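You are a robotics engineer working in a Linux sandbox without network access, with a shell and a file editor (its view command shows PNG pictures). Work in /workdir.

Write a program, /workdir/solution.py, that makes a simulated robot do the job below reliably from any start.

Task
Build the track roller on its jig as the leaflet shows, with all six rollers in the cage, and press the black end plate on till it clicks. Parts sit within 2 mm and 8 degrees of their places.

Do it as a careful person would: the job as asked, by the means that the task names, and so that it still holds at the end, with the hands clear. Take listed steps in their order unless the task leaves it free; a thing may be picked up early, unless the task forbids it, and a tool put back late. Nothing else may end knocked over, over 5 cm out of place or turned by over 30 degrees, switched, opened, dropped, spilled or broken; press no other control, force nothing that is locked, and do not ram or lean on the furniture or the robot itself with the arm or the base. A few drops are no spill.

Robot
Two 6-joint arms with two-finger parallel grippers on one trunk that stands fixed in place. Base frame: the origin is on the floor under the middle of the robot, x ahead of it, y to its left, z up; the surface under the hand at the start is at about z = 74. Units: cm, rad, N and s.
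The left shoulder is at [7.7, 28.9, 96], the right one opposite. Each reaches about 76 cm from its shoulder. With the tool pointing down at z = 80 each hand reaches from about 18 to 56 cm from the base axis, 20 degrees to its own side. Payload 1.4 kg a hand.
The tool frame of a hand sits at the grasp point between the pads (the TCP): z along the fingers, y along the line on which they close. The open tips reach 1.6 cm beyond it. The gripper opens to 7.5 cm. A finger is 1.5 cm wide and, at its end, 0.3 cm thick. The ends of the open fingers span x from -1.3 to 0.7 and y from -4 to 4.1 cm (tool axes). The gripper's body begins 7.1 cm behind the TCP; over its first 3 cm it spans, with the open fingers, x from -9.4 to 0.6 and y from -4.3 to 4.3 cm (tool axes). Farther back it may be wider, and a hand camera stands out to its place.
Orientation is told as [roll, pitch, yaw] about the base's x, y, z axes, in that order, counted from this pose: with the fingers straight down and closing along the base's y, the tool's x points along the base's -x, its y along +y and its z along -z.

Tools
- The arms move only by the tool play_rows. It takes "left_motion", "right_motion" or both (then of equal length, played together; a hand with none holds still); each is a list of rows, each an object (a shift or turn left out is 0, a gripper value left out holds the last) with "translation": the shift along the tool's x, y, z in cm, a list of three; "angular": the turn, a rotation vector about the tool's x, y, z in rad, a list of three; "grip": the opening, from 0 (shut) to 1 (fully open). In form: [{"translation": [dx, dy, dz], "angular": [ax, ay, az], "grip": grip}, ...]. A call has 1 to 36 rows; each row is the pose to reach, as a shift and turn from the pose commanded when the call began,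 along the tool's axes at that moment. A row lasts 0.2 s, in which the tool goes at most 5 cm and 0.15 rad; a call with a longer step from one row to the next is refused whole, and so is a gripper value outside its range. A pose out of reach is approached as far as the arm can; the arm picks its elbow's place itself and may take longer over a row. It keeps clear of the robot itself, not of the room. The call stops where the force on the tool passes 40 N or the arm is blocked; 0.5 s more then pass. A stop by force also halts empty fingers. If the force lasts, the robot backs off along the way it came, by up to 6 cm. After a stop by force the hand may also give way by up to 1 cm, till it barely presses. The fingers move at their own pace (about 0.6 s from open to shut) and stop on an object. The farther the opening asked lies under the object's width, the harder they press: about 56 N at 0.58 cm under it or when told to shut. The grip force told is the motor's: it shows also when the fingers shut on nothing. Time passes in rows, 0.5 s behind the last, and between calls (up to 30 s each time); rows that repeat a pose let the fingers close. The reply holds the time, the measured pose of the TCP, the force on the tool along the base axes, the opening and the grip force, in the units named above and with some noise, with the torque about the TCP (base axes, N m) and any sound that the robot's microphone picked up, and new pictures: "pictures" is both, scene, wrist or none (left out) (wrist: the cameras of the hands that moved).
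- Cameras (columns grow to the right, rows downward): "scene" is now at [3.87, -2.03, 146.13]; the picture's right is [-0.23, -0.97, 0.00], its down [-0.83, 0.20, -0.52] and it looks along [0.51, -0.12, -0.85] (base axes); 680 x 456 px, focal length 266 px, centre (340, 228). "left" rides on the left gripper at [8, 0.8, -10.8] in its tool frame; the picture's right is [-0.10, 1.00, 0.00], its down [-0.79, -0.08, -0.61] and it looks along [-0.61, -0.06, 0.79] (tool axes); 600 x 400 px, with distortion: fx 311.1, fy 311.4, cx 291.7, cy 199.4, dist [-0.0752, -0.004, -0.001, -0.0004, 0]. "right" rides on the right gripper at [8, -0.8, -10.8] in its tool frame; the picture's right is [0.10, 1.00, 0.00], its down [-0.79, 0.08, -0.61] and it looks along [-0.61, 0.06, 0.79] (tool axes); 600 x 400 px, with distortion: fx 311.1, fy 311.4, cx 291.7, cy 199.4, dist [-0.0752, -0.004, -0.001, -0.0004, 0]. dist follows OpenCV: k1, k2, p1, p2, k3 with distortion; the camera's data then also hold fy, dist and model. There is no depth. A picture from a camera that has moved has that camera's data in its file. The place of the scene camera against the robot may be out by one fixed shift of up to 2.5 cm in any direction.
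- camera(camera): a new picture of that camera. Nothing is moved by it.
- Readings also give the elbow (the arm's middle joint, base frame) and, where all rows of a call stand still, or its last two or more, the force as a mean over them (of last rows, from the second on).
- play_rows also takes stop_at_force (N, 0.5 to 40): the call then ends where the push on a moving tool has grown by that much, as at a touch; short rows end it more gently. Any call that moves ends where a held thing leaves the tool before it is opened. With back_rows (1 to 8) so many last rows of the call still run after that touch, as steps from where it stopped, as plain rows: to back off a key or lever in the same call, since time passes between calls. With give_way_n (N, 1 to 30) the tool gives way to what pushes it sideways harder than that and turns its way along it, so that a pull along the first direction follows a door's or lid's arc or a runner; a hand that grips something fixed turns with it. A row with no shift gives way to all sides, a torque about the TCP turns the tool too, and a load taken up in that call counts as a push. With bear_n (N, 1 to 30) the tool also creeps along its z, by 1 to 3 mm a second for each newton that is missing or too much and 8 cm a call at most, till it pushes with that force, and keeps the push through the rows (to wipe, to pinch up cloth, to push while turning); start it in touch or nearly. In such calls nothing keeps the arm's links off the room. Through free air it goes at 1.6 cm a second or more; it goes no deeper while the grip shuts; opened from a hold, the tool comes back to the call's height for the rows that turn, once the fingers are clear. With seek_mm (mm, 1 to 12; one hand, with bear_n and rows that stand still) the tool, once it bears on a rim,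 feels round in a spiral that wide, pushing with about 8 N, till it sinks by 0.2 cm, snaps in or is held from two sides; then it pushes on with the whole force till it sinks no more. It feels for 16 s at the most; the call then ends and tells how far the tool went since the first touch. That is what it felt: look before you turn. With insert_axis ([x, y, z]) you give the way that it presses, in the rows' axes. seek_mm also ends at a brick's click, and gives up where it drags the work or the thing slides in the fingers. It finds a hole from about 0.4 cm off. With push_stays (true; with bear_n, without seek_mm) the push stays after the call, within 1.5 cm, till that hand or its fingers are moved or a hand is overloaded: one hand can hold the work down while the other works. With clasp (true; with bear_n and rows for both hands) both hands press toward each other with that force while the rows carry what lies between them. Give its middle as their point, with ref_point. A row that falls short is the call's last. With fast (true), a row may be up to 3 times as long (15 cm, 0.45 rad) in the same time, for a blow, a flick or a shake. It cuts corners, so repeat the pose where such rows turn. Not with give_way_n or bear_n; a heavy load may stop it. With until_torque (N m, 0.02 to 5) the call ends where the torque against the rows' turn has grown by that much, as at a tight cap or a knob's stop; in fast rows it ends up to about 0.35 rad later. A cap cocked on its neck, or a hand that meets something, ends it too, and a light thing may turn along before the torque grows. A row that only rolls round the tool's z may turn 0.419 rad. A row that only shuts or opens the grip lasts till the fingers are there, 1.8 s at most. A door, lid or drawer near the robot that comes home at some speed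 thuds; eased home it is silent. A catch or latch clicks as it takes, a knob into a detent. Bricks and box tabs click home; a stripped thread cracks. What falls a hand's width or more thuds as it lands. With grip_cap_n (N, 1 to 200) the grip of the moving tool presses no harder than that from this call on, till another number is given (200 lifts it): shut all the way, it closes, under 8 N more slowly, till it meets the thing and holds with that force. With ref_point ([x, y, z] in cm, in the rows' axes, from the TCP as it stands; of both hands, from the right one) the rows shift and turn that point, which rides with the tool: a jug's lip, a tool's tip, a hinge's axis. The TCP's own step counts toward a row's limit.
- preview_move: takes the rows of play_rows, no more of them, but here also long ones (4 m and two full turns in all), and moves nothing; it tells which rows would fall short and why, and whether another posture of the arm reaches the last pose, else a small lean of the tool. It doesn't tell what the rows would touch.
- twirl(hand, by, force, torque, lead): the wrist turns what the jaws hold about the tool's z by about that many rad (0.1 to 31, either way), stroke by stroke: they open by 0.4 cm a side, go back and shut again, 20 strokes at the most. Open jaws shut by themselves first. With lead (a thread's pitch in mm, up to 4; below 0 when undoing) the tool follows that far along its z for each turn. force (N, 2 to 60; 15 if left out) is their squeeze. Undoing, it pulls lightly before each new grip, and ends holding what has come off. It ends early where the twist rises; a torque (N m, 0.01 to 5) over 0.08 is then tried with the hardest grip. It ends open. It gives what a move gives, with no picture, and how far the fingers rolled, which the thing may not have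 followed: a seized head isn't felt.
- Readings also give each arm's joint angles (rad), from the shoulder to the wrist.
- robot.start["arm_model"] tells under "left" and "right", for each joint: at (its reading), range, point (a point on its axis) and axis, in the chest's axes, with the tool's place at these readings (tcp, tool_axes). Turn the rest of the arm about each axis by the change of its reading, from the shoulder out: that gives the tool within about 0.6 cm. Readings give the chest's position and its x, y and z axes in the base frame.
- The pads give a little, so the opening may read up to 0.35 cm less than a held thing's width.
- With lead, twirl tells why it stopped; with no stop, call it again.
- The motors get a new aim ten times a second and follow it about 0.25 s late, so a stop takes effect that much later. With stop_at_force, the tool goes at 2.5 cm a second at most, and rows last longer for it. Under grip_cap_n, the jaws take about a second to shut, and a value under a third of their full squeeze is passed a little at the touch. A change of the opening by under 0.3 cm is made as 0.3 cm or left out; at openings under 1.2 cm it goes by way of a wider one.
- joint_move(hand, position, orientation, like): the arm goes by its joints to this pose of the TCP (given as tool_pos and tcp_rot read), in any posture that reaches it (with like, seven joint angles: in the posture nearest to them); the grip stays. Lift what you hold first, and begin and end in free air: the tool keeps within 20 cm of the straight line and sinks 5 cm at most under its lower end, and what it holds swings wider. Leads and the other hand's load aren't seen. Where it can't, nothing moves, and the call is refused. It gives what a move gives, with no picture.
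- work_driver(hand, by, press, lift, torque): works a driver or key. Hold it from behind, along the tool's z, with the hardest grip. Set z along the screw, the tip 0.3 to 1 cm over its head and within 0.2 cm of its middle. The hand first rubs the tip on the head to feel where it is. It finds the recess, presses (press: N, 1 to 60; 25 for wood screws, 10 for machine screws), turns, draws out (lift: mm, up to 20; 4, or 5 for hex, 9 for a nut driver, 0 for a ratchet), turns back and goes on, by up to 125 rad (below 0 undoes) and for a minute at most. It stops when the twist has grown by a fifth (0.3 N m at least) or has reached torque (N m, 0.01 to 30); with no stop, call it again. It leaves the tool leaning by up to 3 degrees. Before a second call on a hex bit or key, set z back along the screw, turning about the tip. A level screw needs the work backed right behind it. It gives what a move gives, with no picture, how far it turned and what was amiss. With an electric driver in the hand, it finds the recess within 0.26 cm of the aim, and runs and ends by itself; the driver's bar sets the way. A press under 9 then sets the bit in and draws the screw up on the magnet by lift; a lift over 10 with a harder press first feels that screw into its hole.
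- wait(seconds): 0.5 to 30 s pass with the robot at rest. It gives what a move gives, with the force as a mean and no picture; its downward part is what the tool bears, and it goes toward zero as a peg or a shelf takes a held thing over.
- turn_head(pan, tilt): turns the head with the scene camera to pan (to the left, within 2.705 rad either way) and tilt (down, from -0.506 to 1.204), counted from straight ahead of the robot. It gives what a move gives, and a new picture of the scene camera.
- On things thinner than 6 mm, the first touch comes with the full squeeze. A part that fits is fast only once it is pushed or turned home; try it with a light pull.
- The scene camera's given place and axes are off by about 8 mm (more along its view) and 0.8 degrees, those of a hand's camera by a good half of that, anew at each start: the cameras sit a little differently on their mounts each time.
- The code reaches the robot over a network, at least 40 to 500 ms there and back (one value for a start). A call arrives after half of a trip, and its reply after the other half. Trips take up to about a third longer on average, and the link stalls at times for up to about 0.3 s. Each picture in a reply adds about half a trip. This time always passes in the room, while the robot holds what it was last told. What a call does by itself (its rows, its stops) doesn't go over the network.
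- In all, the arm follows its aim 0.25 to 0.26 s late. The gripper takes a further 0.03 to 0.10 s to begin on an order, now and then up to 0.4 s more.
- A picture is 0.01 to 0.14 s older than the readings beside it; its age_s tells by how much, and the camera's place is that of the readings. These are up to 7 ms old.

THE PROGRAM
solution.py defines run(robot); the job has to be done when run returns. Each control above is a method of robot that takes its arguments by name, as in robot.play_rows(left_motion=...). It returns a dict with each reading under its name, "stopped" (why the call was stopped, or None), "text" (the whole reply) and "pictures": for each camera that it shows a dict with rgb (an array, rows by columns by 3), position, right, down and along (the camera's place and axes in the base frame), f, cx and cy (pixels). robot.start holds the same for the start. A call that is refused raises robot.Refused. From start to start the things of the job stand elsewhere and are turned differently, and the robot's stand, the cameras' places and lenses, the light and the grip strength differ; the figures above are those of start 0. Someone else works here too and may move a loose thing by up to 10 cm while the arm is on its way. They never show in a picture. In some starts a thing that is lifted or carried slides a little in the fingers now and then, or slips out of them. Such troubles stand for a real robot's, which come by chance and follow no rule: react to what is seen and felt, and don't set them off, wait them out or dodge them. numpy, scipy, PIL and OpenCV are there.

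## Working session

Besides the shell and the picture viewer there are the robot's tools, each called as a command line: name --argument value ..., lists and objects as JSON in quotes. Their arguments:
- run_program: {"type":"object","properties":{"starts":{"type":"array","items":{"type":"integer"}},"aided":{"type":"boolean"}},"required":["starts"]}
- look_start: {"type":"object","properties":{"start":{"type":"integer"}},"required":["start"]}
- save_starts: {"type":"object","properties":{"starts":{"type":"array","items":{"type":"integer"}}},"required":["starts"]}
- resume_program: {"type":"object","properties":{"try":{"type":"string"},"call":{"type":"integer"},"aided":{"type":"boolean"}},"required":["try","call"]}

Start 0 reads:
t: 0.0
left_tool_pos: [31.59, 10.01, 96.68]
left_tcp_rot: [-0.005, 0.007, -0.018]
left_contact_force: [-0.1, 0.4, -1.3]
left_wrist_torque: [0.01, -0.03, -0.01]
left_width: 7.5
left_grasp_force: 0.0
left_joint angles: [0.586, 0.346, 0.0, 1.473, 1.326, 1.562, 0.569]
left_elbow: [15.09, 24.01, 120.8]
right_tool_pos: [29.92, -14.65, 96.69]
right_tcp_rot: [0.012, 0.003, 0.012]
right_contact_force: [-0.1, 0.7, -0.5]
right_wrist_torque: [0.04, 0.02, -0.02]
right_width: 7.5
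right_grasp_force: 0.0
right_joint angles: [0.492, 0.19, 0.0, 1.67, 1.279, 1.559, 0.48]
right_elbow: [12.1, -26.72, 121.89]
chest position: [0.0, -0.0, 96.0]
chest axes: [[1.0, 0.0, 0.0], [0.0, 1.0, 0.0], [0.0, 0.0, 1.0]]
head pan, tilt: [-0.236, 1.019]
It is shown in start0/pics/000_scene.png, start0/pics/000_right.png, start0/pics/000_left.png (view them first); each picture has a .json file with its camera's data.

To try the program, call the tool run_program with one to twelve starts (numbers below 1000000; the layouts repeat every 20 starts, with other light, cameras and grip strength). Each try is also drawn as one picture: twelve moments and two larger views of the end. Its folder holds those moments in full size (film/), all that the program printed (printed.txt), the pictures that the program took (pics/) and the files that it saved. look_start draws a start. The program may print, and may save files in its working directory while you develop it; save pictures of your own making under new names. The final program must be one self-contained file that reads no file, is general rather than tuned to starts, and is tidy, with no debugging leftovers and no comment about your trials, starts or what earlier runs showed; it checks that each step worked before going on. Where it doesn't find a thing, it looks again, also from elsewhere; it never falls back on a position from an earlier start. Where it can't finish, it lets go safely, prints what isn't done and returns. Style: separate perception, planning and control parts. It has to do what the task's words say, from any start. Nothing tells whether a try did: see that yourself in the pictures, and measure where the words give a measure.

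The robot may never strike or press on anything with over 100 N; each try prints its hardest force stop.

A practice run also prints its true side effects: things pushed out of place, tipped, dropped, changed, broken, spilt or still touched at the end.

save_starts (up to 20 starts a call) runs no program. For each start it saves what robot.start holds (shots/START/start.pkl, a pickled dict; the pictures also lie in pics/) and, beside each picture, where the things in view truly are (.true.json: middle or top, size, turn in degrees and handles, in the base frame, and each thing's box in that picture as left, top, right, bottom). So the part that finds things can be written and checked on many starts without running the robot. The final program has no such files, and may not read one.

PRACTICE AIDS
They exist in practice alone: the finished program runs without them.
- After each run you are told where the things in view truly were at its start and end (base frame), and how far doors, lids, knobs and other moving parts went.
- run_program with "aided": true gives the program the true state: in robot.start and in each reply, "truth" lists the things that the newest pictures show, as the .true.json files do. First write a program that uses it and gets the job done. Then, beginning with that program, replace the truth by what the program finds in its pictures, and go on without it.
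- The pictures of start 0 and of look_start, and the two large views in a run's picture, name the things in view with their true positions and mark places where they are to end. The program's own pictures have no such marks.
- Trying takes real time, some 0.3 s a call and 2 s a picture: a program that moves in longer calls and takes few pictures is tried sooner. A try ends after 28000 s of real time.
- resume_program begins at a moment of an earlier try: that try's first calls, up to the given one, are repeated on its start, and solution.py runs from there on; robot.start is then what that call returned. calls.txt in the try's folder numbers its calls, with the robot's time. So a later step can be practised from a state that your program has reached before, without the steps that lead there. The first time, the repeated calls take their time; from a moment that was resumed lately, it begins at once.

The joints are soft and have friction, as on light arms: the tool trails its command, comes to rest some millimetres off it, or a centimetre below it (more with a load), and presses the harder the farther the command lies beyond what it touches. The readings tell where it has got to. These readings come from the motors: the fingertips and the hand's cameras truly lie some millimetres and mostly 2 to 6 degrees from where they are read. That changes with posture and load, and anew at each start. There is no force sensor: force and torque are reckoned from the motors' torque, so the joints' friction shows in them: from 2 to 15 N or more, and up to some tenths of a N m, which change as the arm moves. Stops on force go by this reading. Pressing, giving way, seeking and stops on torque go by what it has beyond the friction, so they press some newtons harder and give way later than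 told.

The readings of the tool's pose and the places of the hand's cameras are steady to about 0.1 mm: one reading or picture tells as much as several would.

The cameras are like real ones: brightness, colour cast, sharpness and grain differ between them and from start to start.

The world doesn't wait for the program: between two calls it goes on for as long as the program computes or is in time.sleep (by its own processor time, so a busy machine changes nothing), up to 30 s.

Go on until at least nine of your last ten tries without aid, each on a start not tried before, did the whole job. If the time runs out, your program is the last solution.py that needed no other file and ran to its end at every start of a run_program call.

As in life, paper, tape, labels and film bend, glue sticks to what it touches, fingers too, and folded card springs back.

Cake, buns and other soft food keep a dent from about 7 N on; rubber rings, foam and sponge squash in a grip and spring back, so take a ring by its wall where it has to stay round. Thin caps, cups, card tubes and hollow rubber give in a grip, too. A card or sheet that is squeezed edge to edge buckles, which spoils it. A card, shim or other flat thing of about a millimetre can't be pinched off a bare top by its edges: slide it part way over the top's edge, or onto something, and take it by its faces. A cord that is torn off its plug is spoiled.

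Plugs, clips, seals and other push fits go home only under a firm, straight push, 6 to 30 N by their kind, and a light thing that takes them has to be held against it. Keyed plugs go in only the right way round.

```bash
cd /workdir; ls -laR . | head -50; cat start0/pics/*.json; nproc; free -g; python3 -V; pip list 2>/dev/null
```

```text
.:
total 16
drwxr-xr-x  4 agent agent 4096 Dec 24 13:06 .
drwxr-xr-x 22 root  root  4096 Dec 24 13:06 ..
drwxr-xr-x  2 agent agent 4096 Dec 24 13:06 pics
drwxr-xr-x  3 agent agent 4096 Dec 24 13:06 start0

./pics:
total 8
drwxr-xr-x 2 agent agent 4096 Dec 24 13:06 .
drwxr-xr-x 4 agent agent 4096 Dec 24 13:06 ..

./start0:
total 12
drwxr-xr-x 3 agent agent 4096 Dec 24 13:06 .
drwxr-xr-x 4 agent agent 4096 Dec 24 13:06 ..
drwxr-xr-x 2 agent agent 4096 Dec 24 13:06 pics

./start0/pics:
total 1196
drwxr-xr-x 2 agent agent   4096 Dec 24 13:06 .
drwxr-xr-x 3 agent agent   4096 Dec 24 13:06 ..
-rw-r--r-- 1 agent agent    277 Jan  1  1970 000_left.json
-rw-r--r-- 1 agent agent 351108 Jan  1  1970 000_left.png
-rw-r--r-- 1 agent agent    274 Jan  1  1970 000_right.json
-rw-r--r-- 1 agent agent 372533 Jan  1  1970 000_right.png
-rw-r--r-- 1 agent agent    196 Jan  1  1970 000_scene.json
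-rw-r--r-- 1 agent agent 477756 Jan  1  1970 000_scene.png
{"position": [23.75, 10.89, 107.62], "right": [0.1144, 0.9934, -0.0068], "down": [0.7901, -0.0868, 0.6069], "along": [0.6023, -0.0748, -0.7948], "f": 311.1, "cx": 291.7, "cy": 199.4, "fy": 311.4, "dist": [-0.0752, -0.004, -0.001, -0.0004, 0], "model": "radial", "age_s": 0.051}{"position": [21.86, -15.66, 107.53], "right": [-0.1093, 0.9939, 0.0125], "down": [0.788, 0.079, 0.6106], "along": [0.6059, 0.0766, -0.7918], "f": 311.1, "cx": 291.7, "cy": 199.4, "fy": 311.4, "dist": [-0.0752, -0.004, -0.001, -0.0004, 0], "model": "radial", "age_s": 0.017}{"position": [3.87, -2.03, 146.13], "right": [-0.2336, -0.9723, 0.0], "down": [-0.8278, 0.1988, -0.5246], "along": [0.5101, -0.1225, -0.8513], "f": 265.7, "cx": 340.0, "cy": 228.0, "age_s": 0.045}2
               total        used        free      shared  buff/cache   available
Mem:               3           0           3           0           0           3
Swap:              0           0           0
Python 3.13.15
```

View /workdir/start0/pics/000_scene.png

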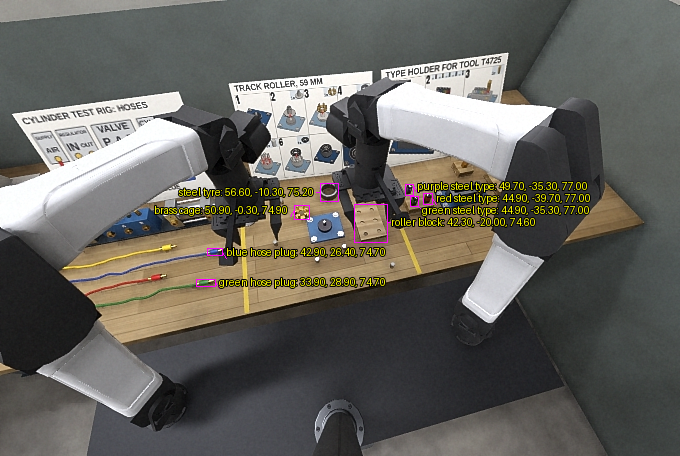

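View /workdir/start0/pics/000_right.png

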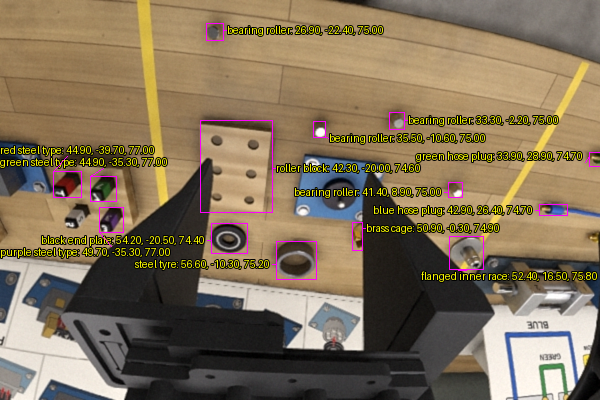

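View /workdir/start0/pics/000_left.png

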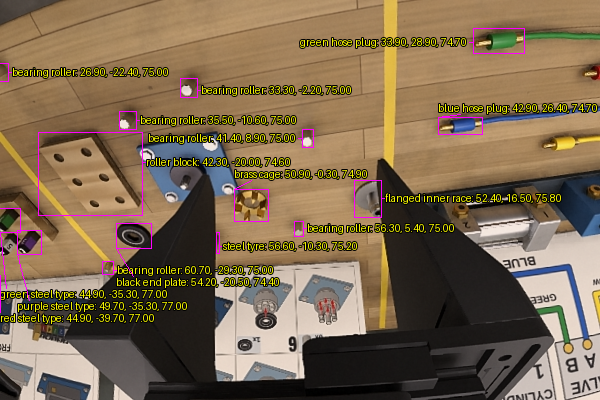

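save_starts --starts '[0,1,2,3,4,5,6,7,8,9,10,11,12,13,14,15,16,17,18,19]'

```text
shots/0: start.pkl, pics/000_scene.true.json, pics/000_right.true.json, pics/000_left.true.json
shots/1: start.pkl, pics/000_scene.true.json, pics/000_right.true.json, pics/000_left.true.json
shots/2: start.pkl, pics/000_scene.true.json, pics/000_right.true.json, pics/000_left.true.json
shots/3: start.pkl, pics/000_scene.true.json, pics/000_right.true.json, pics/000_left.true.json
shots/4: start.pkl, pics/000_scene.true.json, pics/000_right.true.json, pics/000_left.true.json
shots/5: start.pkl, pics/000_scene.true.json, pics/000_right.true.json, pics/000_left.true.json
shots/6: start.pkl, pics/000_scene.true.json, pics/000_right.true.json, pics/000_left.true.json
shots/7: start.pkl, pics/000_scene.true.json, pics/000_right.true.json, pics/000_left.true.json
shots/8: start.pkl, pics/000_scene.true.json, pics/000_right.true.json, pics/000_left.true.json
shots/9: start.pkl, pics/000_scene.true.json, pics/000_right.true.json, pics/000_left.true.json
shots/10: start.pkl, pics/000_scene.true.json, pics/000_right.true.json, pics/000_left.true.json
shots/11: start.pkl, pics/000_scene.true.json, pics/000_right.true.json, pics/000_left.true.json
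shots/12: start.pkl, pics/000_scene.true.json, pics/000_right.true.json, pics/000_left.true.json
shots/13: start.pkl, pics/000_scene.true.json, pics/000_right.true.json, pics/000_left.true.json
shots/14: start.pkl, pics/000_scene.true.json, pics/000_right.true.json, pics/000_left.true.json
shots/15: start.pkl, pics/000_scene.true.json, pics/000_right.true.json, pics/000_left.true.json
shots/16: start.pkl, pics/000_scene.true.json, pics/000_right.true.json, pics/000_left.true.json
shots/17: start.pkl, pics/000_scene.true.json, pics/000_right.true.json, pics/000_left.true.json
shots/18: start.pkl, pics/000_scene.true.json, pics/000_right.true.json, pics/000_left.true.json
shots/19: start.pkl, pics/000_scene.true.json, pics/000_right.true.json, pics/000_left.true.json
```

look_start --start 1

```text
t: 0.0
left_tool_pos: [31.44, 10.26, 96.75]
left_tcp_rot: [-0.014, 0.007, -0.015]
left_contact_force: [0.1, 0.9, -0.2]
left_wrist_torque: [-0.01, 0.02, 0.0]
left_width: 7.49
left_grasp_force: 0.0
left_joint angles: [0.579, 0.33, 0.0, 1.491, 1.319, 1.555, 0.564]
left_elbow: [14.8, 24.2, 121.01]
right_tool_pos: [29.79, -15.03, 99.55]
right_tcp_rot: [0.012, 0.004, 0.009]
right_contact_force: [-0.3, 0.3, 0.3]
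right_wrist_torque: [0.01, 0.04, -0.02]
right_width: 7.49
right_grasp_force: 0.1
right_joint angles: [0.482, 0.18, 0.0, 1.569, 1.393, 1.559, 0.475]
right_elbow: [12.01, -26.92, 121.99]
chest position: [-0.01, 0.0, 95.98]
chest axes: [[1.0, 0.0, 0.0], [0.0, 1.0, 0.0], [0.0, 0.0, 1.0]]
head pan, tilt: [-0.243, 0.97]
pictures: runs/002_start1/pics/000_scene.png, runs/002_start1/pics/000_right.png, runs/002_start1/pics/000_left.png
```

```bash
cd /workdir; ls -R shots/0 runs; cat shots/0/pics/000_right.true.json; echo; python3 -c "
import pickle,pprint
d=pickle.load(open('shots/0/start.pkl','rb'))
for k,v in d.items():
    if k=='pictures':
        for c,p in v.items(): print(c,{a:(b if a!='rgb' else b.shape) for a,b in p.items()})
    else: print(k, v)
"
```

```text
runs:
002_start1

runs/002_start1:
pics

runs/002_start1/pics:
000_left.json
000_left.png
000_right.json
000_right.png
000_scene.json
000_scene.png

shots/0:
pics
start.pkl

shots/0/pics:
000_left.json
000_left.png
000_left.true.json
000_right.json
000_right.png
000_right.true.json
000_scene.json
000_scene.png
000_scene.true.json
{"time_s": 0.0, "things": [{"name": "flanged inner race", "centre": [52.4, 16.5, 75.8], "size": [5.2, 5.2, 3.7], "yaw": -125.0, "tilt": 0, "foot_top_z": [74.0, 77.7], "box": [449, 236, 483, 269]}, {"name": "brass cage", "centre": [50.9, -0.3, 74.9], "size": [4.5, 4.5, 1.8], "yaw": -179.0, "tilt": 0, "foot_top_z": [74.0, 75.8], "box": [352, 222, 362, 250]}, {"name": "steel tyre", "centre": [56.6, -10.3, 75.2], "size": [5.9, 5.9, 2.4], "yaw": 2.0, "tilt": 0, "foot_top_z": [74.0, 76.3], "box": [276, 241, 316, 279]}, {"name": "bearing roller", "centre": [33.3, -2.2, 75.0], "size": [1.2, 1.2, 2.0], "yaw": -107.0, "tilt": 0, "foot_top_z": [74.0, 76.0], "box": [389, 112, 404, 129]}, {"name":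 "bearing roller", "centre": [56.3, 5.4, 75.0], "size": [1.2, 1.2, 2.0], "yaw": 36.0, "tilt": 0, "foot_top_z": [74.0, 76.0]}, {"name": "bearing roller", "centre": [41.4, 8.9, 75.0], "size": [1.2, 1.2, 2.0], "yaw": -5.0, "tilt": 0, "foot_top_z": [74.0, 76.0], "box": [448, 182, 462, 197]}, {"name": "bearing roller", "centre": [60.7, -29.3, 75.0], "size": [1.2, 1.2, 2.0], "yaw": 150.0, "tilt": 0, "foot_top_z": [74.0, 76.0]}, {"name": "bearing roller", "centre": [26.9, -22.4, 75.0], "size": [1.2, 1.2, 2.0], "yaw": -19.0, "tilt": 0, "foot_top_z": [74.0, 76.0], "box": [206, 23, 223, 40]}, {"name": "bearing roller", "centre": [35.5, -10.6, 75.0], "size": [1.2, 1.2, 2.0], "yaw": -127.0, "tilt": 0, "foot_top_z": [74.0, 76.0], "box": [313, 121, 325, 137]}, {"name": "black end plate", "centre": [54.2, -20.5, 74.4], "size": [5.2, 5.2, 0.8], "yaw": 48.0, "tilt": 0, "foot_top_z": [74.0, 74.8], "box": [211, 223, 247, 253]}, {"name": "roller block", "centre": [42.3, -20.0, 74.6], "size": [8.0, 11.6, 1.2], "yaw": -90.0, "tilt": 0, "foot_top_z": [74.0, 75.2], "box": [200, 120, 272, 212]}, {"name": "green hose plug", "centre": [33.9, 28.9, 74.7], "size": [1.5, 1.5, 4.6], "yaw": -180.0, "tilt": 90, "foot_top_z": [73.9, 75.6], "box": [589, 152, 616, 166]}, {"name": "blue hose plug", "centre": [42.9, 26.4, 74.7], "size": [1.5, 1.5, 4.6], "yaw": -180.0, "tilt": 90, "foot_top_z": [73.9, 75.6], "box": [539, 204, 567, 215]}, {"name": "green steel type", "centre": [44.9, -35.3, 77.0], "size": [1.4, 1.4, 4.8], "yaw": -90.0, "tilt": 0, "foot_top_z": [74.6, 79.4], "box": [90, 176, 116, 201]}, {"name": "purple steel type", "centre": [49.7, -35.3, 77.0], "size": [1.4, 1.4, 4.8], "yaw": -90.0, "tilt": 0, "foot_top_z": [74.6, 79.4], "box": [99, 207, 123, 232]}, {"name": "red steel type", "centre": [44.9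, -39.7, 77.0], "size": [1.4, 1.4, 4.8], "yaw": 0.0, "tilt": 0, "foot_top_z": [74.6, 79.4], "box": [53, 171, 81, 197]}]}
stopped None
text t: 0.0
left_tool_pos: [31.59, 10.01, 96.68]
left_tcp_rot: [-0.005, 0.007, -0.018]
left_contact_force: [-0.1, 0.4, -1.3]
left_wrist_torque: [0.01, -0.03, -0.01]
left_width: 7.5
left_grasp_force: 0.0
left_joint angles: [0.586, 0.346, 0.0, 1.473, 1.326, 1.562, 0.569]
left_elbow: [15.09, 24.01, 120.8]
right_tool_pos: [29.92, -14.65, 96.69]
right_tcp_rot: [0.012, 0.003, 0.012]
right_contact_force: [-0.1, 0.7, -0.5]
right_wrist_torque: [0.04, 0.02, -0.02]
right_width: 7.5
right_grasp_force: 0.0
right_joint angles: [0.492, 0.19, 0.0, 1.67, 1.279, 1.559, 0.48]
right_elbow: [12.1, -26.72, 121.89]
chest position: [0.0, -0.0, 96.0]
chest axes: [[1.0, 0.0, 0.0], [0.0, 1.0, 0.0], [0.0, 0.0, 1.0]]
head pan, tilt: [-0.236, 1.019]
t 0.0
left_tool_pos [31.59, 10.01, 96.68]
left_tcp_rot [-0.005, 0.007, -0.018]
left_contact_force [-0.1, 0.4, -1.3]
left_wrist_torque [0.01, -0.03, -0.01]
left_width 7.5
left_grasp_force 0.0
left_joint angles [0.586, 0.346, 0.0, 1.473, 1.326, 1.562, 0.569]
left_elbow [15.09, 24.01, 120.8]
right_tool_pos [29.92, -14.65, 96.69]
right_tcp_rot [0.012, 0.003, 0.012]
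right_contact_force [-0.1, 0.7, -0.5]
right_wrist_torque [0.04, 0.02, -0.02]
right_width 7.5
right_grasp_force 0.0
right_joint angles [0.492, 0.19, 0.0, 1.67, 1.279, 1.559, 0.48]
right_elbow [12.1, -26.72, 121.89]
chest position [0.0, -0.0, 96.0]
chest axes [[1.0, 0.0, 0.0], [0.0, 1.0, 0.0], [0.0, 0.0, 1.0]]
head pan, tilt [-0.236, 1.019]
scene {'position': array([  3.87,  -2.03, 146.13]), 'right': array([-0.2336, -0.9723,  0.    ]), 'down': array([-0.8278,  0.1988, -0.5246]), 'along': array([ 0.5101, -0.1225, -0.8513]), 'f': 265.7, 'cx': 340.0, 'cy': 228.0, 'age_s': 0.045, 'rgb': (456, 680, 3)}
right {'position': array([ 21.86, -15.66, 107.53]), 'right': array([-0.1093,  0.9939,  0.0125]), 'down': array([0.788 , 0.079 , 0.6106]), 'along': array([ 0.6059,  0.0766, -0.7918]), 'f': 311.1, 'cx': 291.7, 'cy': 199.4, 'fy': 311.4, 'dist': array([-0.0752, -0.004 , -0.001 , -0.0004,  0.    ]), 'model': 'radial', 'age_s': 0.017, 'rgb': (400, 600, 3)}
left {'position': array([ 23.75,  10.89, 107.62]), 'right': array([ 0.1144,  0.9934, -0.0068]), 'down': array([ 0.7901, -0.0868,  0.6069]), 'along': array([ 0.6023, -0.0748, -0.7948]), 'f': 311.1, 'cx': 291.7, 'cy': 199.4, 'fy': 311.4, 'dist': array([-0.0752, -0.004 , -0.001 , -0.0004,  0.    ]), 'model': 'radial', 'age_s': 0.051, 'rgb': (400, 600, 3)}
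arm_model {'left': {'at': [0.58556, 0.34488, 0.0, 1.47236, 1.32732, 1.56207, 0.56828], 'range': [[-2.58309, 3.01942], [-1.53589, 2.05949], [0.0, 0.0], [0.03491, 3.05433], [-1.53589, 1.53589], [0.03491, 3.10669], [-2.05949, 2.05949]], 'point': [[6.0, 30.0, -4.09], [7.67, 28.89, 0.0], [7.67, 28.89, 0.0], [15.1, 23.96, 24.85], [36.12, 10.02, 24.69], [39.4, 7.85, 17.28], [36.08, 10.01, 13.76]], 'axis': [[0.0, 0.0, -1.0], [0.5527, 0.8334, 0.0], [0.0, 0.0, 0.0], [0.5527, 0.8334, 0.0], [0.5527, 0.8334, 0.0], [0.8334, -0.5527, -0.0028], [0.0071, 0.0057, 1.0]], 'slides': [False, False, False, False, False, False, False], 'tcp': [31.59, 10.02, 0.69], 'tool_axes': [[-0.9998, 0.0173, 0.007], [0.0173, 0.9998, -0.0058], [-0.0071, -0.0057, -1.0]]}, 'right': {'at': [0.49201, 0.18937, 0.0, 1.67063, 1.27863, 1.55823, 0.48031], 'range': [[-2.58309, 3.01942], [-1.53589, 2.05949], [0.0, 0.0], [0.03491, 3.05433], [-1.53589, 1.53589], [0.03491, 3.10669], [-2.05949, 2.05949]], 'point': [[6.0, -30.0, -4.09], [7.76, -29.05, 0.0], [7.76, -29.05, 0.0], [12.14, -26.7, 25.93], [34.35, -14.8, 24.69], [37.85, -12.93, 17.31], [34.36, -14.75, 13.76]], 'axis': [[0.0, 0.0, 1.0], [-0.4725, 0.8814, 0.0], [0.0, 0.0, 0.0], [-0.4725, 0.8814, 0.0], [-0.4725, 0.8814, 0.0], [-0.8813, -0.4725, -0.0031], [-0.0033, 0.0126, -0.9999]], 'slides': [False, False, False, False, False, False, False], 'tcp': [29.91, -14.64, 0.68], 'tool_axes': [[-0.9999, -0.0117, 0.0031], [-0.0117, 0.9999, 0.0126], [-0.0033, 0.0126, -0.9999]]}}
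```

View /workdir/runs/002_start1/pics/000_scene.png

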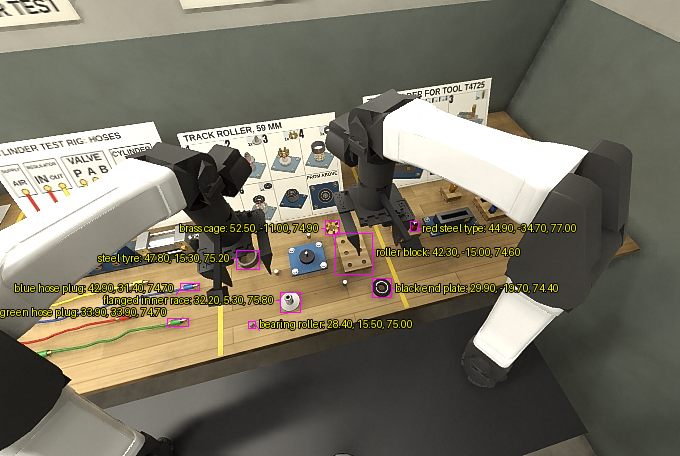

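```bash
cd /workdir; cat > lay.py <<'E'
import json,glob,pickle
for s in range(20):
    th={}
    for c in ('scene','right','left'):
        for t in json.load(open(f'shots/{s}/pics/000_{c}.true.json'))['things']:
            th[(t['name'],tuple(t['centre']))]=t
    d=pickle.load(open(f'shots/{s}/start.pkl','rb'))
    print('==',s,d['left_tool_pos'],d['right_tool_pos'],d['head pan, tilt'],d['chest position'])
    for k in sorted(th):
        t=th[k]
        if 'hose' in k[0] or 'type' in k[0]: continue
        print('  ',t['name'],t['centre'],t['size'],t['yaw'],t['tilt'],t['foot_top_z'], {a:b for a,b in t.items() if a not in('name','centre','size','yaw','tilt','foot_top_z','box')} or '')
E
python3 lay.py
```

```text
== 0 [31.59, 10.01, 96.68] [29.92, -14.65, 96.69] [-0.236, 1.019] [0.0, -0.0, 96.0]
   bearing roller [26.9, -22.4, 75.0] [1.2, 1.2, 2.0] -19.0 0 [74.0, 76.0] 
   bearing roller [33.3, -2.2, 75.0] [1.2, 1.2, 2.0] -107.0 0 [74.0, 76.0] 
   bearing roller [35.5, -10.6, 75.0] [1.2, 1.2, 2.0] -127.0 0 [74.0, 76.0] 
   bearing roller [41.4, 8.9, 75.0] [1.2, 1.2, 2.0] -5.0 0 [74.0, 76.0] 
   bearing roller [56.3, 5.4, 75.0] [1.2, 1.2, 2.0] 36.0 0 [74.0, 76.0] 
   bearing roller [60.7, -29.3, 75.0] [1.2, 1.2, 2.0] 150.0 0 [74.0, 76.0] 
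   black end plate [54.2, -20.5, 74.4] [5.2, 5.2, 0.8] 48.0 0 [74.0, 74.8] 
   brass cage [50.9, -0.3, 74.9] [4.5, 4.5, 1.8] -179.0 0 [74.0, 75.8] 
   flanged inner race [52.4, 16.5, 75.8] [5.2, 5.2, 3.7] -125.0 0 [74.0, 77.7] 
   roller block [42.3, -20.0, 74.6] [8.0, 11.6, 1.2] -90.0 0 [74.0, 75.2] 
   steel tyre [56.6, -10.3, 75.2] [5.9, 5.9, 2.4] 2.0 0 [74.0, 76.3] 
== 1 [31.44, 10.26, 96.75] [29.79, -15.03, 99.55] [-0.243, 0.97] [-0.01, 0.0, 95.98]
   bearing roller [28.4, 15.5, 75.0] [1.2, 1.2, 2.0] -64.0 0 [74.0, 76.0] 
   bearing roller [33.4, -10.2, 75.0] [1.2, 1.2, 2.0] -81.0 0 [74.0, 76.0] 
   bearing roller [41.2, 7.7, 75.0] [1.2, 1.2, 2.0] -9.0 0 [74.0, 76.0] 
   bearing roller [50.3, -22.9, 75.0] [1.2, 1.2, 2.0] -50.0 0 [74.0, 76.0] 
   bearing roller [51.0, -3.3, 75.0] [1.2, 1.2, 2.0] 135.0 0 [74.0, 76.0] 
   bearing roller [54.6, -2.2, 75.0] [1.2, 1.2, 2.0] 38.0 0 [74.0, 76.0] 
   black end plate [29.9, -19.7, 74.4] [5.2, 5.2, 0.8] -41.0 0 [74.0, 74.8] 
   brass cage [52.5, -11.0, 74.9] [4.5, 4.5, 1.8] 32.0 0 [74.0, 75.8] 
   flanged inner race [32.2, 5.3, 75.8] [5.2, 5.2, 3.7] -36.0 0 [74.0, 77.7] 
   roller block [42.3, -15.0, 74.6] [8.0, 11.6, 1.2] -90.0 0 [74.0, 75.2] 
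   steel tyre [47.8, 15.3, 75.2] [5.9, 5.9, 2.4] -150.0 0 [74.0, 76.3] 
== 2 [27.51, 44.81, 102.02] [25.13, -47.45, 101.07] [-0.059, 1.143] [0.01, 0.01, 95.99]
   bearing roller [38.8, 5.4, 74.6] [1.2, 1.2, 2.0] -12.0 90 [73.9, 75.3] 
   bearing roller [40.1, -20.6, 75.0] [1.2, 1.2, 2.0] 65.0 0 [74.0, 76.0] 
   bearing roller [44.1, -23.7, 75.0] [1.2, 1.2, 2.0] 18.0 0 [74.0, 76.0] 
   bearing roller [45.8, -12.5, 75.0] [1.2, 1.2, 2.0] 32.0 0 [74.0, 76.0] 
   bearing roller [46.6, -4.9, 75.0] [1.2, 1.2, 2.0] 47.0 0 [74.0, 76.0] 
   bearing roller [50.3, 5.2, 75.0] [1.2, 1.2, 2.0] -9.0 0 [74.0, 76.0] 
   black end plate [44.7, 1.2, 74.4] [5.2, 5.2, 0.8] -108.0 0 [74.0, 74.8] 
   brass cage [27.1, 9.2, 74.9] [4.5, 4.5, 1.8] 0.0 0 [74.0, 75.8] 
   flanged inner race [23.1, -4.2, 75.8] [5.2, 5.2, 3.7] 9.0 0 [74.0, 77.7] 
   steel tyre [43.6, 14.6, 75.2] [5.9, 5.9, 2.4] -7.0 0 [74.0, 76.3] 
== 3 [33.41, 20.98, 96.64] [26.91, -2.63, 96.75] [-0.023, 1.176] [-0.0, 0.0, 96.0]
   bearing roller [25.8, -16.9, 75.0] [1.2, 1.2, 2.0] -141.0 0 [74.0, 76.0] 
   bearing roller [26.7, 1.7, 75.0] [1.2, 1.2, 2.0] 40.0 0 [74.0, 76.0] 
   bearing roller [28.4, -12.7, 74.6] [1.2, 1.2, 2.0] 80.0 90 [73.9, 75.3] 
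   bearing roller [29.2, 18.7, 75.0] [1.2, 1.2, 2.0] -102.0 0 [74.0, 76.0] 
   bearing roller [37.5, 12.4, 75.0] [1.2, 1.2, 2.0] -9.0 0 [74.0, 76.0] 
   bearing roller [44.1, 11.5, 75.0] [1.2, 1.2, 2.0] -61.0 0 [74.0, 76.0] 
   black end plate [23.1, 10.8, 74.4] [5.2, 5.2, 0.8] 65.0 0 [74.0, 74.8] 
   brass cage [18.5, 1.7, 74.9] [4.5, 4.5, 1.8] 23.0 0 [74.0, 75.8] 
   flanged inner race [33.6, 6.6, 75.8] [5.2, 5.2, 3.7] -96.0 0 [74.0, 77.7] 
   roller block [36.7, -12.9, 74.6] [8.0, 11.6, 1.2] -79.0 0 [74.0, 75.2] 
   steel tyre [38.4, 19.1, 75.2] [5.9, 5.9, 2.4] 153.0 0 [74.0, 76.3] 
== 4 [26.91, 5.3, 99.26] [30.95, -24.44, 102.34] [-0.281, 1.127] [-0.01, -0.01, 96.01]
   bearing roller [24.6, 0.1, 75.0] [1.2, 1.2, 2.0] -124.0 0 [74.0, 76.0] 
   bearing roller [32.1, -27.2, 75.0] [1.2, 1.2, 2.0] -135.0 0 [74.0, 76.0] 
   bearing roller [46.1, -20.5, 75.0] [1.2, 1.2, 2.0] 173.0 0 [74.0, 76.0] 
   bearing roller [50.4, -0.2, 75.0] [1.2, 1.2, 2.0] 174.0 0 [74.0, 76.0] 
   bearing roller [51.2, -17.0, 75.0] [1.2, 1.2, 2.0] 131.0 0 [74.0, 76.0] 
   black end plate [45.3, -13.0, 74.4] [5.2, 5.2, 0.8] -12.0 0 [74.0, 74.8] 
   brass cage [42.4, 4.7, 74.9] [4.5, 4.5, 1.8] 153.0 0 [74.0, 75.8] 
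   flanged inner race [44.1, -28.2, 75.8] [5.2, 5.2, 3.7] -156.0 0 [74.0, 77.7] 
   roller block [32.3, -20.0, 74.6] [8.0, 11.6, 1.2] -90.0 0 [74.0, 75.2] 
   steel tyre [33.3, 3.5, 75.2] [5.9, 5.9, 2.4] 74.0 0 [74.0, 76.3] 
== 5 [29.6, 26.23, 96.58] [29.52, -40.92, 96.32] [0.375, 1.002] [-0.02, -0.01, 96.0]
   bearing roller [26.1, 7.1, 75.0] [1.2, 1.2, 2.0] -175.0 0 [74.0, 76.0] 
   bearing roller [26.6, -2.7, 75.0] [1.2, 1.2, 2.0] 120.0 0 [74.0, 76.0] 
   bearing roller [41.1, 17.6, 75.0] [1.2, 1.2, 2.0] 157.0 0 [74.0, 76.0] 
   bearing roller [50.5, -4.8, 75.0] [1.2, 1.2, 2.0] -139.0 0 [74.0, 76.0] 
   bearing roller [57.8, -10.6, 75.0] [1.2, 1.2, 2.0] -77.0 0 [74.0, 76.0] 
   bearing roller [59.1, -4.8, 75.0] [1.2, 1.2, 2.0] 134.0 0 [74.0, 76.0] 
   black end plate [51.0, 2.3, 74.4] [5.2, 5.2, 0.8] 7.0 0 [74.0, 74.8] 
   brass cage [51.2, 12.9, 74.9] [4.5, 4.5, 1.8] 57.0 0 [74.0, 75.8] 
   flanged inner race [29.8, 15.5, 75.8] [5.2, 5.2, 3.7] 60.0 0 [74.0, 77.7] 
   steel tyre [39.9, 27.2, 75.2] [5.9, 5.9, 2.4] -58.0 0 [74.0, 76.3] 
== 6 [27.15, -0.72, 96.96] [29.1, -26.89, 103.14] [-0.349, 1.159] [0.0, 0.0, 95.99]
   bearing roller [21.7, -21.5, 75.0] [1.2, 1.2, 2.0] 40.0 0 [74.0, 76.0] 
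   bearing roller [23.6, -37.0, 75.0] [1.2, 1.2, 2.0] -79.0 0 [74.0, 76.0] 
   bearing roller [40.6, -25.0, 75.0] [1.2, 1.2, 2.0] -15.0 0 [74.0, 76.0] 
   bearing roller [41.4, 2.9, 75.0] [1.2, 1.2, 2.0] -12.0 0 [74.0, 76.0] 
   bearing roller [41.5, -34.2, 75.0] [1.2, 1.2, 2.0] -81.0 0 [74.0, 76.0] 
   bearing roller [48.6, 1.1, 75.0] [1.2, 1.2, 2.0] -42.0 0 [74.0, 76.0] 
   black end plate [47.3, -23.7, 74.4] [5.2, 5.2, 0.8] 98.0 0 [74.0, 74.8] 
   brass cage [19.9, 2.6, 74.9] [4.5, 4.5, 1.8] 46.0 0 [74.0, 75.8] 
   flanged inner race [34.2, 4.6, 75.8] [5.2, 5.2, 3.7] -137.0 0 [74.0, 77.7] 
   roller block [32.3, -25.0, 74.6] [8.0, 11.6, 1.2] -90.0 0 [74.0, 75.2] 
   steel tyre [41.7, -15.4, 75.2] [5.9, 5.9, 2.4] -160.0 0 [74.0, 76.3] 
== 7 [29.89, 14.77, 96.69] [25.05, -10.29, 102.35] [0.024, 1.119] [-0.01, 0.01, 96.01]
   bearing roller [23.6, 12.9, 75.0] [1.2, 1.2, 2.0] -15.0 0 [74.0, 76.0] 
   bearing roller [37.6, 6.3, 75.8] [1.2, 1.2, 2.0] -151.0 0 [74.8, 76.8] 
   bearing roller [42.0, 2.2, 75.8] [1.2, 1.2, 2.0] -124.0 0 [74.8, 76.8] 
   bearing roller [44.1, 8.3, 75.0] [1.2, 1.2, 2.0] 52.0 0 [74.0, 76.0] 
   bearing roller [48.9, -17.1, 75.0] [1.2, 1.2, 2.0] 110.0 0 [74.0, 76.0] 
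   bearing roller [52.5, -0.2, 75.0] [1.2, 1.2, 2.0] 156.0 0 [74.0, 76.0] 
   black end plate [50.1, -7.3, 74.4] [5.2, 5.2, 0.8] -59.0 0 [74.0, 74.8] 
   brass cage [32.7, 14.1, 74.9] [4.5, 4.5, 1.8] -91.0 0 [74.0, 75.8] 
   flanged inner race [30.6, 2.8, 75.8] [5.2, 5.2, 3.7] -67.0 0 [74.0, 77.7] 
   roller block [37.3, -10.0, 74.6] [8.0, 11.6, 1.2] -90.0 0 [74.0, 75.2] 
   steel tyre [44.4, 26.5, 75.2] [5.9, 5.9, 2.4] -64.0 0 [74.0, 76.3] 
== 8 [31.49, 10.86, 96.78] [30.93, -11.85, 96.74] [-0.351, 1.129] [0.0, 0.01, 96.0]
   bearing roller [21.6, -3.5, 75.0] [1.2, 1.2, 2.0] 96.0 0 [74.0, 76.0] 
   bearing roller [25.8, -3.8, 75.0] [1.2, 1.2, 2.0] -120.0 0 [74.0, 76.0] 
   bearing roller [35.9, -13.4, 74.6] [1.2, 1.2, 2.0] -180.0 90 [73.8, 75.4] 
   bearing roller [45.8, -23.9, 75.0] [1.2, 1.2, 2.0] 104.0 0 [74.0, 76.0] 
   bearing roller [49.5, -7.6, 75.0] [1.2, 1.2, 2.0] 97.0 0 [74.0, 76.0] 
   bearing roller [56.2, -11.5, 75.0] [1.2, 1.2, 2.0] -179.0 0 [74.0, 76.0] 
   black end plate [25.1, -23.2, 74.4] [5.2, 5.2, 0.8] -53.0 0 [74.0, 74.8] 
   brass cage [26.0, -10.4, 74.9] [4.5, 4.5, 1.8] 97.0 0 [74.0, 75.8] 
   flanged inner race [46.5, 6.4, 75.8] [5.2, 5.2, 3.7] 95.0 0 [74.0, 77.7] 
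   roller block [37.3, -20.0, 74.6] [8.0, 11.6, 1.2] -90.0 0 [74.0, 75.2] 
   steel tyre [39.4, 17.4, 75.2] [5.9, 5.9, 2.4] 73.0 0 [74.0, 76.3] 
== 9 [25.39, 9.5, 102.53] [30.64, -12.73, 96.72] [-0.119, 1.096] [0.01, -0.01, 96.02]
   bearing roller [24.2, -11.8, 75.0] [1.2, 1.2, 2.0] -11.0 0 [74.0, 76.0] 
   bearing roller [29.8, -8.2, 75.0] [1.2, 1.2, 2.0] 82.0 0 [74.0, 76.0] 
   bearing roller [30.0, -3.4, 75.0] [1.2, 1.2, 2.0] -131.0 0 [74.0, 76.0] 
   bearing roller [39.0, 11.6, 75.0] [1.2, 1.2, 2.0] 146.0 0 [74.0, 76.0] 
   bearing roller [40.9, 5.1, 75.0] [1.2, 1.2, 2.0] -150.0 0 [74.0, 76.0] 
   bearing roller [42.9, 8.8, 75.0] [1.2, 1.2, 2.0] 87.0 0 [74.0, 76.0] 
   black end plate [24.1, -1.8, 74.4] [5.2, 5.2, 0.8] -117.0 0 [74.0, 74.8] 
   brass cage [49.6, -15.6, 74.9] [4.5, 4.5, 1.8] 103.0 0 [74.0, 75.8] 
   flanged inner race [52.8, 0.4, 75.8] [5.2, 5.2, 3.7] 129.0 0 [74.0, 77.7] 
   roller block [37.3, -15.0, 74.6] [8.0, 11.6, 1.2] -90.0 0 [74.0, 75.2] 
   steel tyre [38.5, 20.7, 75.2] [5.9, 5.9, 2.4] -88.0 0 [74.0, 76.3] 
== 10 [32.66, 22.3, 96.65] [26.87, -2.52, 96.79] [0.264, 1.086] [-0.01, 0.01, 96.0]
   bearing roller [26.3, 10.5, 75.0] [1.2, 1.2, 2.0] -31.0 0 [74.0, 76.0] 
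   bearing roller [35.1, 5.7, 75.0] [1.2, 1.2, 2.0] 13.0 0 [74.0, 76.0] 
   bearing roller [37.2, -18.0, 75.0] [1.2, 1.2, 2.0] 86.0 0 [74.0, 76.0] 
   bearing roller [39.3, 5.2, 75.8] [1.2, 1.2, 2.0] 36.0 0 [74.8, 76.8] 
   bearing roller [41.9, 27.3, 75.0] [1.2, 1.2, 2.0] 70.0 0 [74.0, 76.0] 
   black end plate [31.1, -2.8, 74.4] [5.2, 5.2, 0.8] -139.0 0 [74.0, 74.8] 
   brass cage [30.5, 23.9, 74.9] [4.5, 4.5, 1.8] -51.0 0 [74.0, 75.8] 
   flanged inner race [56.7, 12.2, 75.8] [5.2, 5.2, 3.7] 175.0 0 [74.0, 77.7] 
   roller block [42.3, -5.0, 74.6] [8.0, 11.6, 1.2] -90.0 0 [74.0, 75.2] 
   steel tyre [49.8, 21.0, 75.2] [5.9, 5.9, 2.4] -103.0 0 [74.0, 76.3] 
== 11 [32.52, 22.55, 96.65] [26.91, -1.34, 96.83] [0.246, 1.019] [-0.0, -0.0, 96.0]
   bearing roller [34.1, 10.2, 75.0] [1.2, 1.2, 2.0] -95.0 0 [74.0, 76.0] 
   bearing roller [35.6, 6.7, 75.0] [1.2, 1.2, 2.0] 14.0 0 [74.0, 76.0] 
   bearing roller [44.2, 5.4, 75.8] [1.2, 1.2, 2.0] -28.0 0 [74.8, 76.8] 
   bearing roller [51.2, 15.7, 75.0] [1.2, 1.2, 2.0] 144.0 0 [74.0, 76.0] 
   bearing roller [52.9, 8.6, 75.0] [1.2, 1.2, 2.0] -52.0 0 [74.0, 76.0] 
   bearing roller [58.5, 17.9, 75.0] [1.2, 1.2, 2.0] -153.0 0 [74.0, 76.0] 
   black end plate [53.6, 1.8, 74.4] [5.2, 5.2, 0.8] 159.0 0 [74.0, 74.8] 
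   brass cage [57.7, 30.1, 74.9] [4.5, 4.5, 1.8] 154.0 0 [74.0, 75.8] 
   flanged inner race [39.7, 21.0, 75.8] [5.2, 5.2, 3.7] -175.0 0 [74.0, 77.7] 
   roller block [42.3, -5.0, 74.6] [8.0, 11.6, 1.2] -90.0 0 [74.0, 75.2] 
   steel tyre [48.8, 26.0, 75.2] [5.9, 5.9, 2.4] 170.0 0 [74.0, 76.3] 
== 12 [30.53, 33.86, 102.83] [30.75, -37.31, 96.32] [0.215, 1.187] [-0.02, -0.01, 96.01]
   bearing roller [23.1, 18.5, 75.0] [1.2, 1.2, 2.0] -96.0 0 [74.0, 76.0] 
   bearing roller [35.6, 11.8, 75.8] [1.2, 1.2, 2.0] 55.0 0 [74.8, 76.8] 
   bearing roller [38.7, 19.8, 75.0] [1.2, 1.2, 2.0] 130.0 0 [74.0, 76.0] 
   bearing roller [41.2, 1.6, 75.0] [1.2, 1.2, 2.0] 1.0 0 [74.0, 76.0] 
   bearing roller [42.8, 9.7, 75.0] [1.2, 1.2, 2.0] 101.0 0 [74.0, 76.0] 
   bearing roller [46.3, -0.3, 75.0] [1.2, 1.2, 2.0] -100.0 0 [74.0, 76.0] 
   black end plate [18.7, -2.0, 74.4] [5.2, 5.2, 0.8] -68.0 0 [74.0, 74.8] 
   brass cage [33.5, 21.0, 74.9] [4.5, 4.5, 1.8] 107.0 0 [74.0, 75.8] 
   brass wedge [45.8, -43.0, 77.2] [1.4, 2.2, 5.2] -90.0 0 [74.6, 79.8] 
   flanged inner race [23.1, 27.4, 75.8] [5.2, 5.2, 3.7] 24.0 0 [74.0, 77.7] 
   steel tyre [33.4, 32.8, 75.2] [5.9, 5.9, 2.4] 135.0 0 [74.0, 76.3] 
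== 13 [31.62, 24.22, 100.68] [26.98, -3.31, 96.76] [0.239, 1.105] [0.0, 0.01, 96.02]
   bearing roller [26.2, 4.8, 75.0] [1.2, 1.2, 2.0] -75.0 0 [74.0, 76.0] 
   bearing roller [29.2, 16.5, 75.0] [1.2, 1.2, 2.0] 178.0 0 [74.0, 76.0] 
   bearing roller [33.8, 21.9, 75.0] [1.2, 1.2, 2.0] -161.0 0 [74.0, 76.0] 
   bearing roller [40.1, 8.4, 74.6] [1.2, 1.2, 2.0] 89.0 90 [73.9, 75.3] 
   bearing roller [47.4, 12.3, 75.0] [1.2, 1.2, 2.0] 94.0 0 [74.0, 76.0] 
   bearing roller [48.9, -12.8, 75.0] [1.2, 1.2, 2.0] 150.0 0 [74.0, 76.0] 
   black end plate [45.0, -5.4, 74.4] [5.2, 5.2, 0.8] -149.0 0 [74.0, 74.8] 
   brass cage [43.7, 21.0, 74.9] [4.5, 4.5, 1.8] 18.0 0 [74.0, 75.8] 
   flanged inner race [20.7, -12.2, 75.8] [5.2, 5.2, 3.7] 69.0 0 [74.0, 77.7] 
   roller block [32.3, -5.0, 74.6] [8.0, 11.6, 1.2] -90.0 0 [74.0, 75.2] 
   steel tyre [41.3, 30.7, 75.2] [5.9, 5.9, 2.4] 60.0 0 [74.0, 76.3] 
== 14 [29.51, 15.02, 98.9] [30.76, -12.35, 96.75] [0.164, 1.042] [-0.02, 0.0, 96.01]
   bearing roller [32.3, -5.1, 75.0] [1.2, 1.2, 2.0] 101.0 0 [74.0, 76.0] 
   bearing roller [36.7, -12.1, 75.0] [1.2, 1.2, 2.0] 63.0 0 [74.0, 76.0] 
   bearing roller [46.2, -19.1, 75.0] [1.2, 1.2, 2.0] 104.0 0 [74.0, 76.0] 
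   bearing roller [48.9, -3.7, 74.6] [1.2, 1.2, 2.0] 179.0 90 [73.8, 75.4] 
   bearing roller [54.0, 15.8, 75.0] [1.2, 1.2, 2.0] 26.0 0 [74.0, 76.0] 
   bearing roller [55.8, 6.9, 75.0] [1.2, 1.2, 2.0] -15.0 0 [74.0, 76.0] 
   black end plate [63.3, -7.1, 74.4] [5.2, 5.2, 0.8] -46.0 0 [74.0, 74.8] 
   brass cage [49.0, 23.3, 74.9] [4.5, 4.5, 1.8] -5.0 0 [74.0, 75.8] 
   flanged inner race [37.8, 1.2, 75.8] [5.2, 5.2, 3.7] 70.0 0 [74.0, 77.7] 
   roller block [47.3, -10.0, 74.6] [8.0, 11.6, 1.2] -90.0 0 [74.0, 75.2] 
   steel tyre [62.4, 4.3, 75.2] [5.9, 5.9, 2.4] -165.0 0 [74.0, 76.3] 
== 15 [35.5, 24.59, 96.68] [25.82, -7.98, 102.15] [0.393, 1.101] [0.01, 0.01, 96.01]
   bearing roller [32.6, -11.4, 75.0] [1.2, 1.2, 2.0] -136.0 0 [74.0, 76.0] 
   bearing roller [34.4, 11.1, 75.0] [1.2, 1.2, 2.0] 114.0 0 [74.0, 76.0] 
   bearing roller [38.0, 1.7, 75.0] [1.2, 1.2, 2.0] 33.0 0 [74.0, 76.0] 
   bearing roller [51.6, 17.5, 75.0] [1.2, 1.2, 2.0] 53.0 0 [74.0, 76.0] 
   bearing roller [55.2, 2.8, 75.0] [1.2, 1.2, 2.0] -111.0 0 [74.0, 76.0] 
   bearing roller [56.3, -3.5, 75.0] [1.2, 1.2, 2.0] -5.0 0 [74.0, 76.0] 
   black end plate [54.4, 10.5, 74.4] [5.2, 5.2, 0.8] -43.0 0 [74.0, 74.8] 
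   brass cage [30.9, 35.7, 74.9] [4.5, 4.5, 1.8] 47.0 0 [74.0, 75.8] 
   flanged inner race [31.8, 4.1, 75.8] [5.2, 5.2, 3.7] -149.0 0 [74.0, 77.7] 
   roller block [42.3, -5.0, 74.6] [8.0, 11.6, 1.2] -90.0 0 [74.0, 75.2] 
   steel tyre [46.5, 24.4, 75.2] [5.9, 5.9, 2.4] 59.0 0 [74.0, 76.3] 
== 16 [26.9, 5.47, 99.02] [29.71, -14.97, 102.72] [-0.234, 1.094] [-0.01, 0.01, 95.99]
   bearing roller [26.8, -10.6, 75.0] [1.2, 1.2, 2.0] 87.0 0 [74.0, 76.0] 
   bearing roller [29.0, -6.7, 75.0] [1.2, 1.2, 2.0] -69.0 0 [74.0, 76.0] 
   bearing roller [44.0, -21.6, 75.0] [1.2, 1.2, 2.0] -65.0 0 [74.0, 76.0] 
   bearing roller [47.6, -2.0, 75.0] [1.2, 1.2, 2.0] -66.0 0 [74.0, 76.0] 
   bearing roller [51.9, -7.9, 75.0] [1.2, 1.2, 2.0] -13.0 0 [74.0, 76.0] 
   bearing roller [53.3, -27.4, 75.0] [1.2, 1.2, 2.0] -141.0 0 [74.0, 76.0] 
   black end plate [52.3, 4.1, 74.4] [5.2, 5.2, 0.8] 165.0 0 [74.0, 74.8] 
   brass cage [34.2, 15.1, 74.9] [4.5, 4.5, 1.8] 10.0 0 [74.0, 75.8] 
   flanged inner race [50.9, -16.1, 75.8] [5.2, 5.2, 3.7] 130.0 0 [74.0, 77.7] 
   roller block [37.3, -15.0, 74.6] [8.0, 11.6, 1.2] -90.0 0 [74.0, 75.2] 
   steel tyre [43.9, 13.0, 75.2] [5.9, 5.9, 2.4] 124.0 0 [74.0, 76.3] 
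== 17 [32.43, 21.76, 96.53] [31.62, -10.48, 96.7] [-0.073, 1.094] [0.0, 0.0, 96.0]
   bearing roller [33.2, -9.8, 75.0] [1.2, 1.2, 2.0] 89.0 0 [74.0, 76.0] 
   bearing roller [33.7, -0.9, 75.0] [1.2, 1.2, 2.0] -76.0 0 [74.0, 76.0] 
   bearing roller [33.9, 3.9, 75.0] [1.2, 1.2, 2.0] 67.0 0 [74.0, 76.0] 
   bearing roller [37.0, 11.1, 75.0] [1.2, 1.2, 2.0] 168.0 0 [74.0, 76.0] 
   bearing roller [45.7, -20.5, 75.0] [1.2, 1.2, 2.0] -162.0 0 [74.0, 76.0] 
   bearing roller [53.6, -13.4, 75.0] [1.2, 1.2, 2.0] -125.0 0 [74.0, 76.0] 
   black end plate [28.7, 7.0, 74.4] [5.2, 5.2, 0.8] -75.0 0 [74.0, 74.8] 
   brass cage [40.5, -13.8, 74.9] [4.5, 4.5, 1.8] -120.0 0 [74.0, 75.8] 
   flanged inner race [45.9, 18.7, 75.8] [5.2, 5.2, 3.7] -10.0 0 [74.0, 77.7] 
   leaflet [61.1, 30.6, 87.3] [42.0, 19.3, 26.5] -41.0 0 [74.0, 100.5] 
   roller block [51.1, -5.4, 74.6] [8.0, 11.6, 1.2] -45.0 0 [74.0, 75.2] 
   steel tyre [57.4, 10.8, 75.2] [5.9, 5.9, 2.4] -57.0 0 [74.0, 76.3] 
== 18 [25.31, 9.57, 100.81] [30.2, -13.67, 96.67] [0.066, 1.11] [0.0, -0.0, 95.99]
   bearing roller [24.3, -16.5, 75.0] [1.2, 1.2, 2.0] 168.0 0 [74.0, 76.0] 
   bearing roller [30.7, -6.4, 75.0] [1.2, 1.2, 2.0] 14.0 0 [74.0, 76.0] 
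   bearing roller [31.2, -28.0, 75.0] [1.2, 1.2, 2.0] 69.0 0 [74.0, 76.0] 
   bearing roller [31.4, -13.1, 75.0] [1.2, 1.2, 2.0] 141.0 0 [74.0, 76.0] 
   bearing roller [31.9, 1.8, 75.0] [1.2, 1.2, 2.0] 25.0 0 [74.0, 76.0] 
   bearing roller [48.6, -3.0, 75.0] [1.2, 1.2, 2.0] -90.0 0 [74.0, 76.0] 
   black end plate [53.3, -21.4, 74.4] [5.2, 5.2, 0.8] 168.0 0 [74.0, 74.8] 
   brass cage [47.6, -13.2, 74.9] [4.5, 4.5, 1.8] -177.0 0 [74.0, 75.8] 
   flanged inner race [29.3, 15.2, 75.8] [5.2, 5.2, 3.7] -143.0 0 [74.0, 77.7] 
   roller block [37.3, -20.0, 74.6] [8.0, 11.6, 1.2] -90.0 0 [74.0, 75.2] 
   steel tyre [53.3, 7.5, 75.2] [5.9, 5.9, 2.4] -68.0 0 [74.0, 76.3] 
== 19 [26.13, 46.49, 102.46] [30.59, -12.76, 96.72] [-0.059, 1.201] [0.01, 0.0, 95.99]
   bearing roller [23.7, -0.7, 75.0] [1.2, 1.2, 2.0] -164.0 0 [74.0, 76.0] 
   bearing roller [27.7, 3.6, 75.0] [1.2, 1.2, 2.0] 37.0 0 [74.0, 76.0] 
   bearing roller [30.4, -22.8, 75.0] [1.2, 1.2, 2.0] 147.0 0 [74.0, 76.0] 
   bearing roller [34.9, -24.8, 75.0] [1.2, 1.2, 2.0] -79.0 0 [74.0, 76.0] 
   bearing roller [36.6, 1.2, 75.8] [1.2, 1.2, 2.0] 172.0 0 [74.8, 76.8] 
   bearing roller [42.1, 9.2, 75.0] [1.2, 1.2, 2.0] -37.0 0 [74.0, 76.0] 
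   black end plate [44.2, -8.7, 74.4] [5.2, 5.2, 0.8] -18.0 0 [74.0, 74.8] 
   brass cage [38.8, 26.2, 74.9] [4.5, 4.5, 1.8] 38.0 0 [74.0, 75.8] 
   flanged inner race [45.8, 3.8, 75.8] [5.2, 5.2, 3.7] 175.0 0 [74.0, 77.7] 
   roller block [32.3, -15.0, 74.6] [8.0, 11.6, 1.2] -90.0 0 [74.0, 75.2] 
   steel tyre [47.0, 15.5, 75.2] [5.9, 5.9, 2.4] -109.0 0 [74.0, 76.3] 
```

```bash
cd /workdir; python3 -c "
from PIL import Image
ims=[Image.open(f'shots/{s}/pics/000_scene.png').crop((150,40,550,340)) for s in range(20)]
for h in range(2):
    W=Image.new('RGB',(400*4,300*3))
    for i,im in enumerate(ims[h*12:h*12+12]): W.paste(im,(400*(i%4),300*(i//4)))
    W.save(f'm{h}.png')
"; python3 -c "
import numpy,scipy,cv2,PIL;print(numpy.__version__,scipy.__version__,cv2.__version__,PIL.__version__)"; which gcc g++ cc; python3 -c "import torch"; python3 -c "import sklearn";python3 -c "import matplotlib"; python3 -c "import mujoco"
```

```text
2.3.5 1.16.1 4.12.0 12.3.0which: no gcc in (/usr/local/sbin:/usr/local/bin:/usr/sbin:/usr/bin:/sbin:/bin)
which: no g++ in (/usr/local/sbin:/usr/local/bin:/usr/sbin:/usr/bin:/sbin:/bin)
which: no cc in (/usr/local/sbin:/usr/local/bin:/usr/sbin:/usr/bin:/sbin:/bin)
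Traceback (most recent call last):
  File "<string>", line 1, in <module>
    import torch
ModuleNotFoundError: No module named 'torch'
Traceback (most recent call last):
  File "<string>", line 1, in <module>
    import sklearn
ModuleNotFoundError: No module named 'sklearn'
Traceback (most recent call last):
  File "<string>", line 1, in <module>
    import matplotlib
ModuleNotFoundError: No module named 'matplotlib'
```

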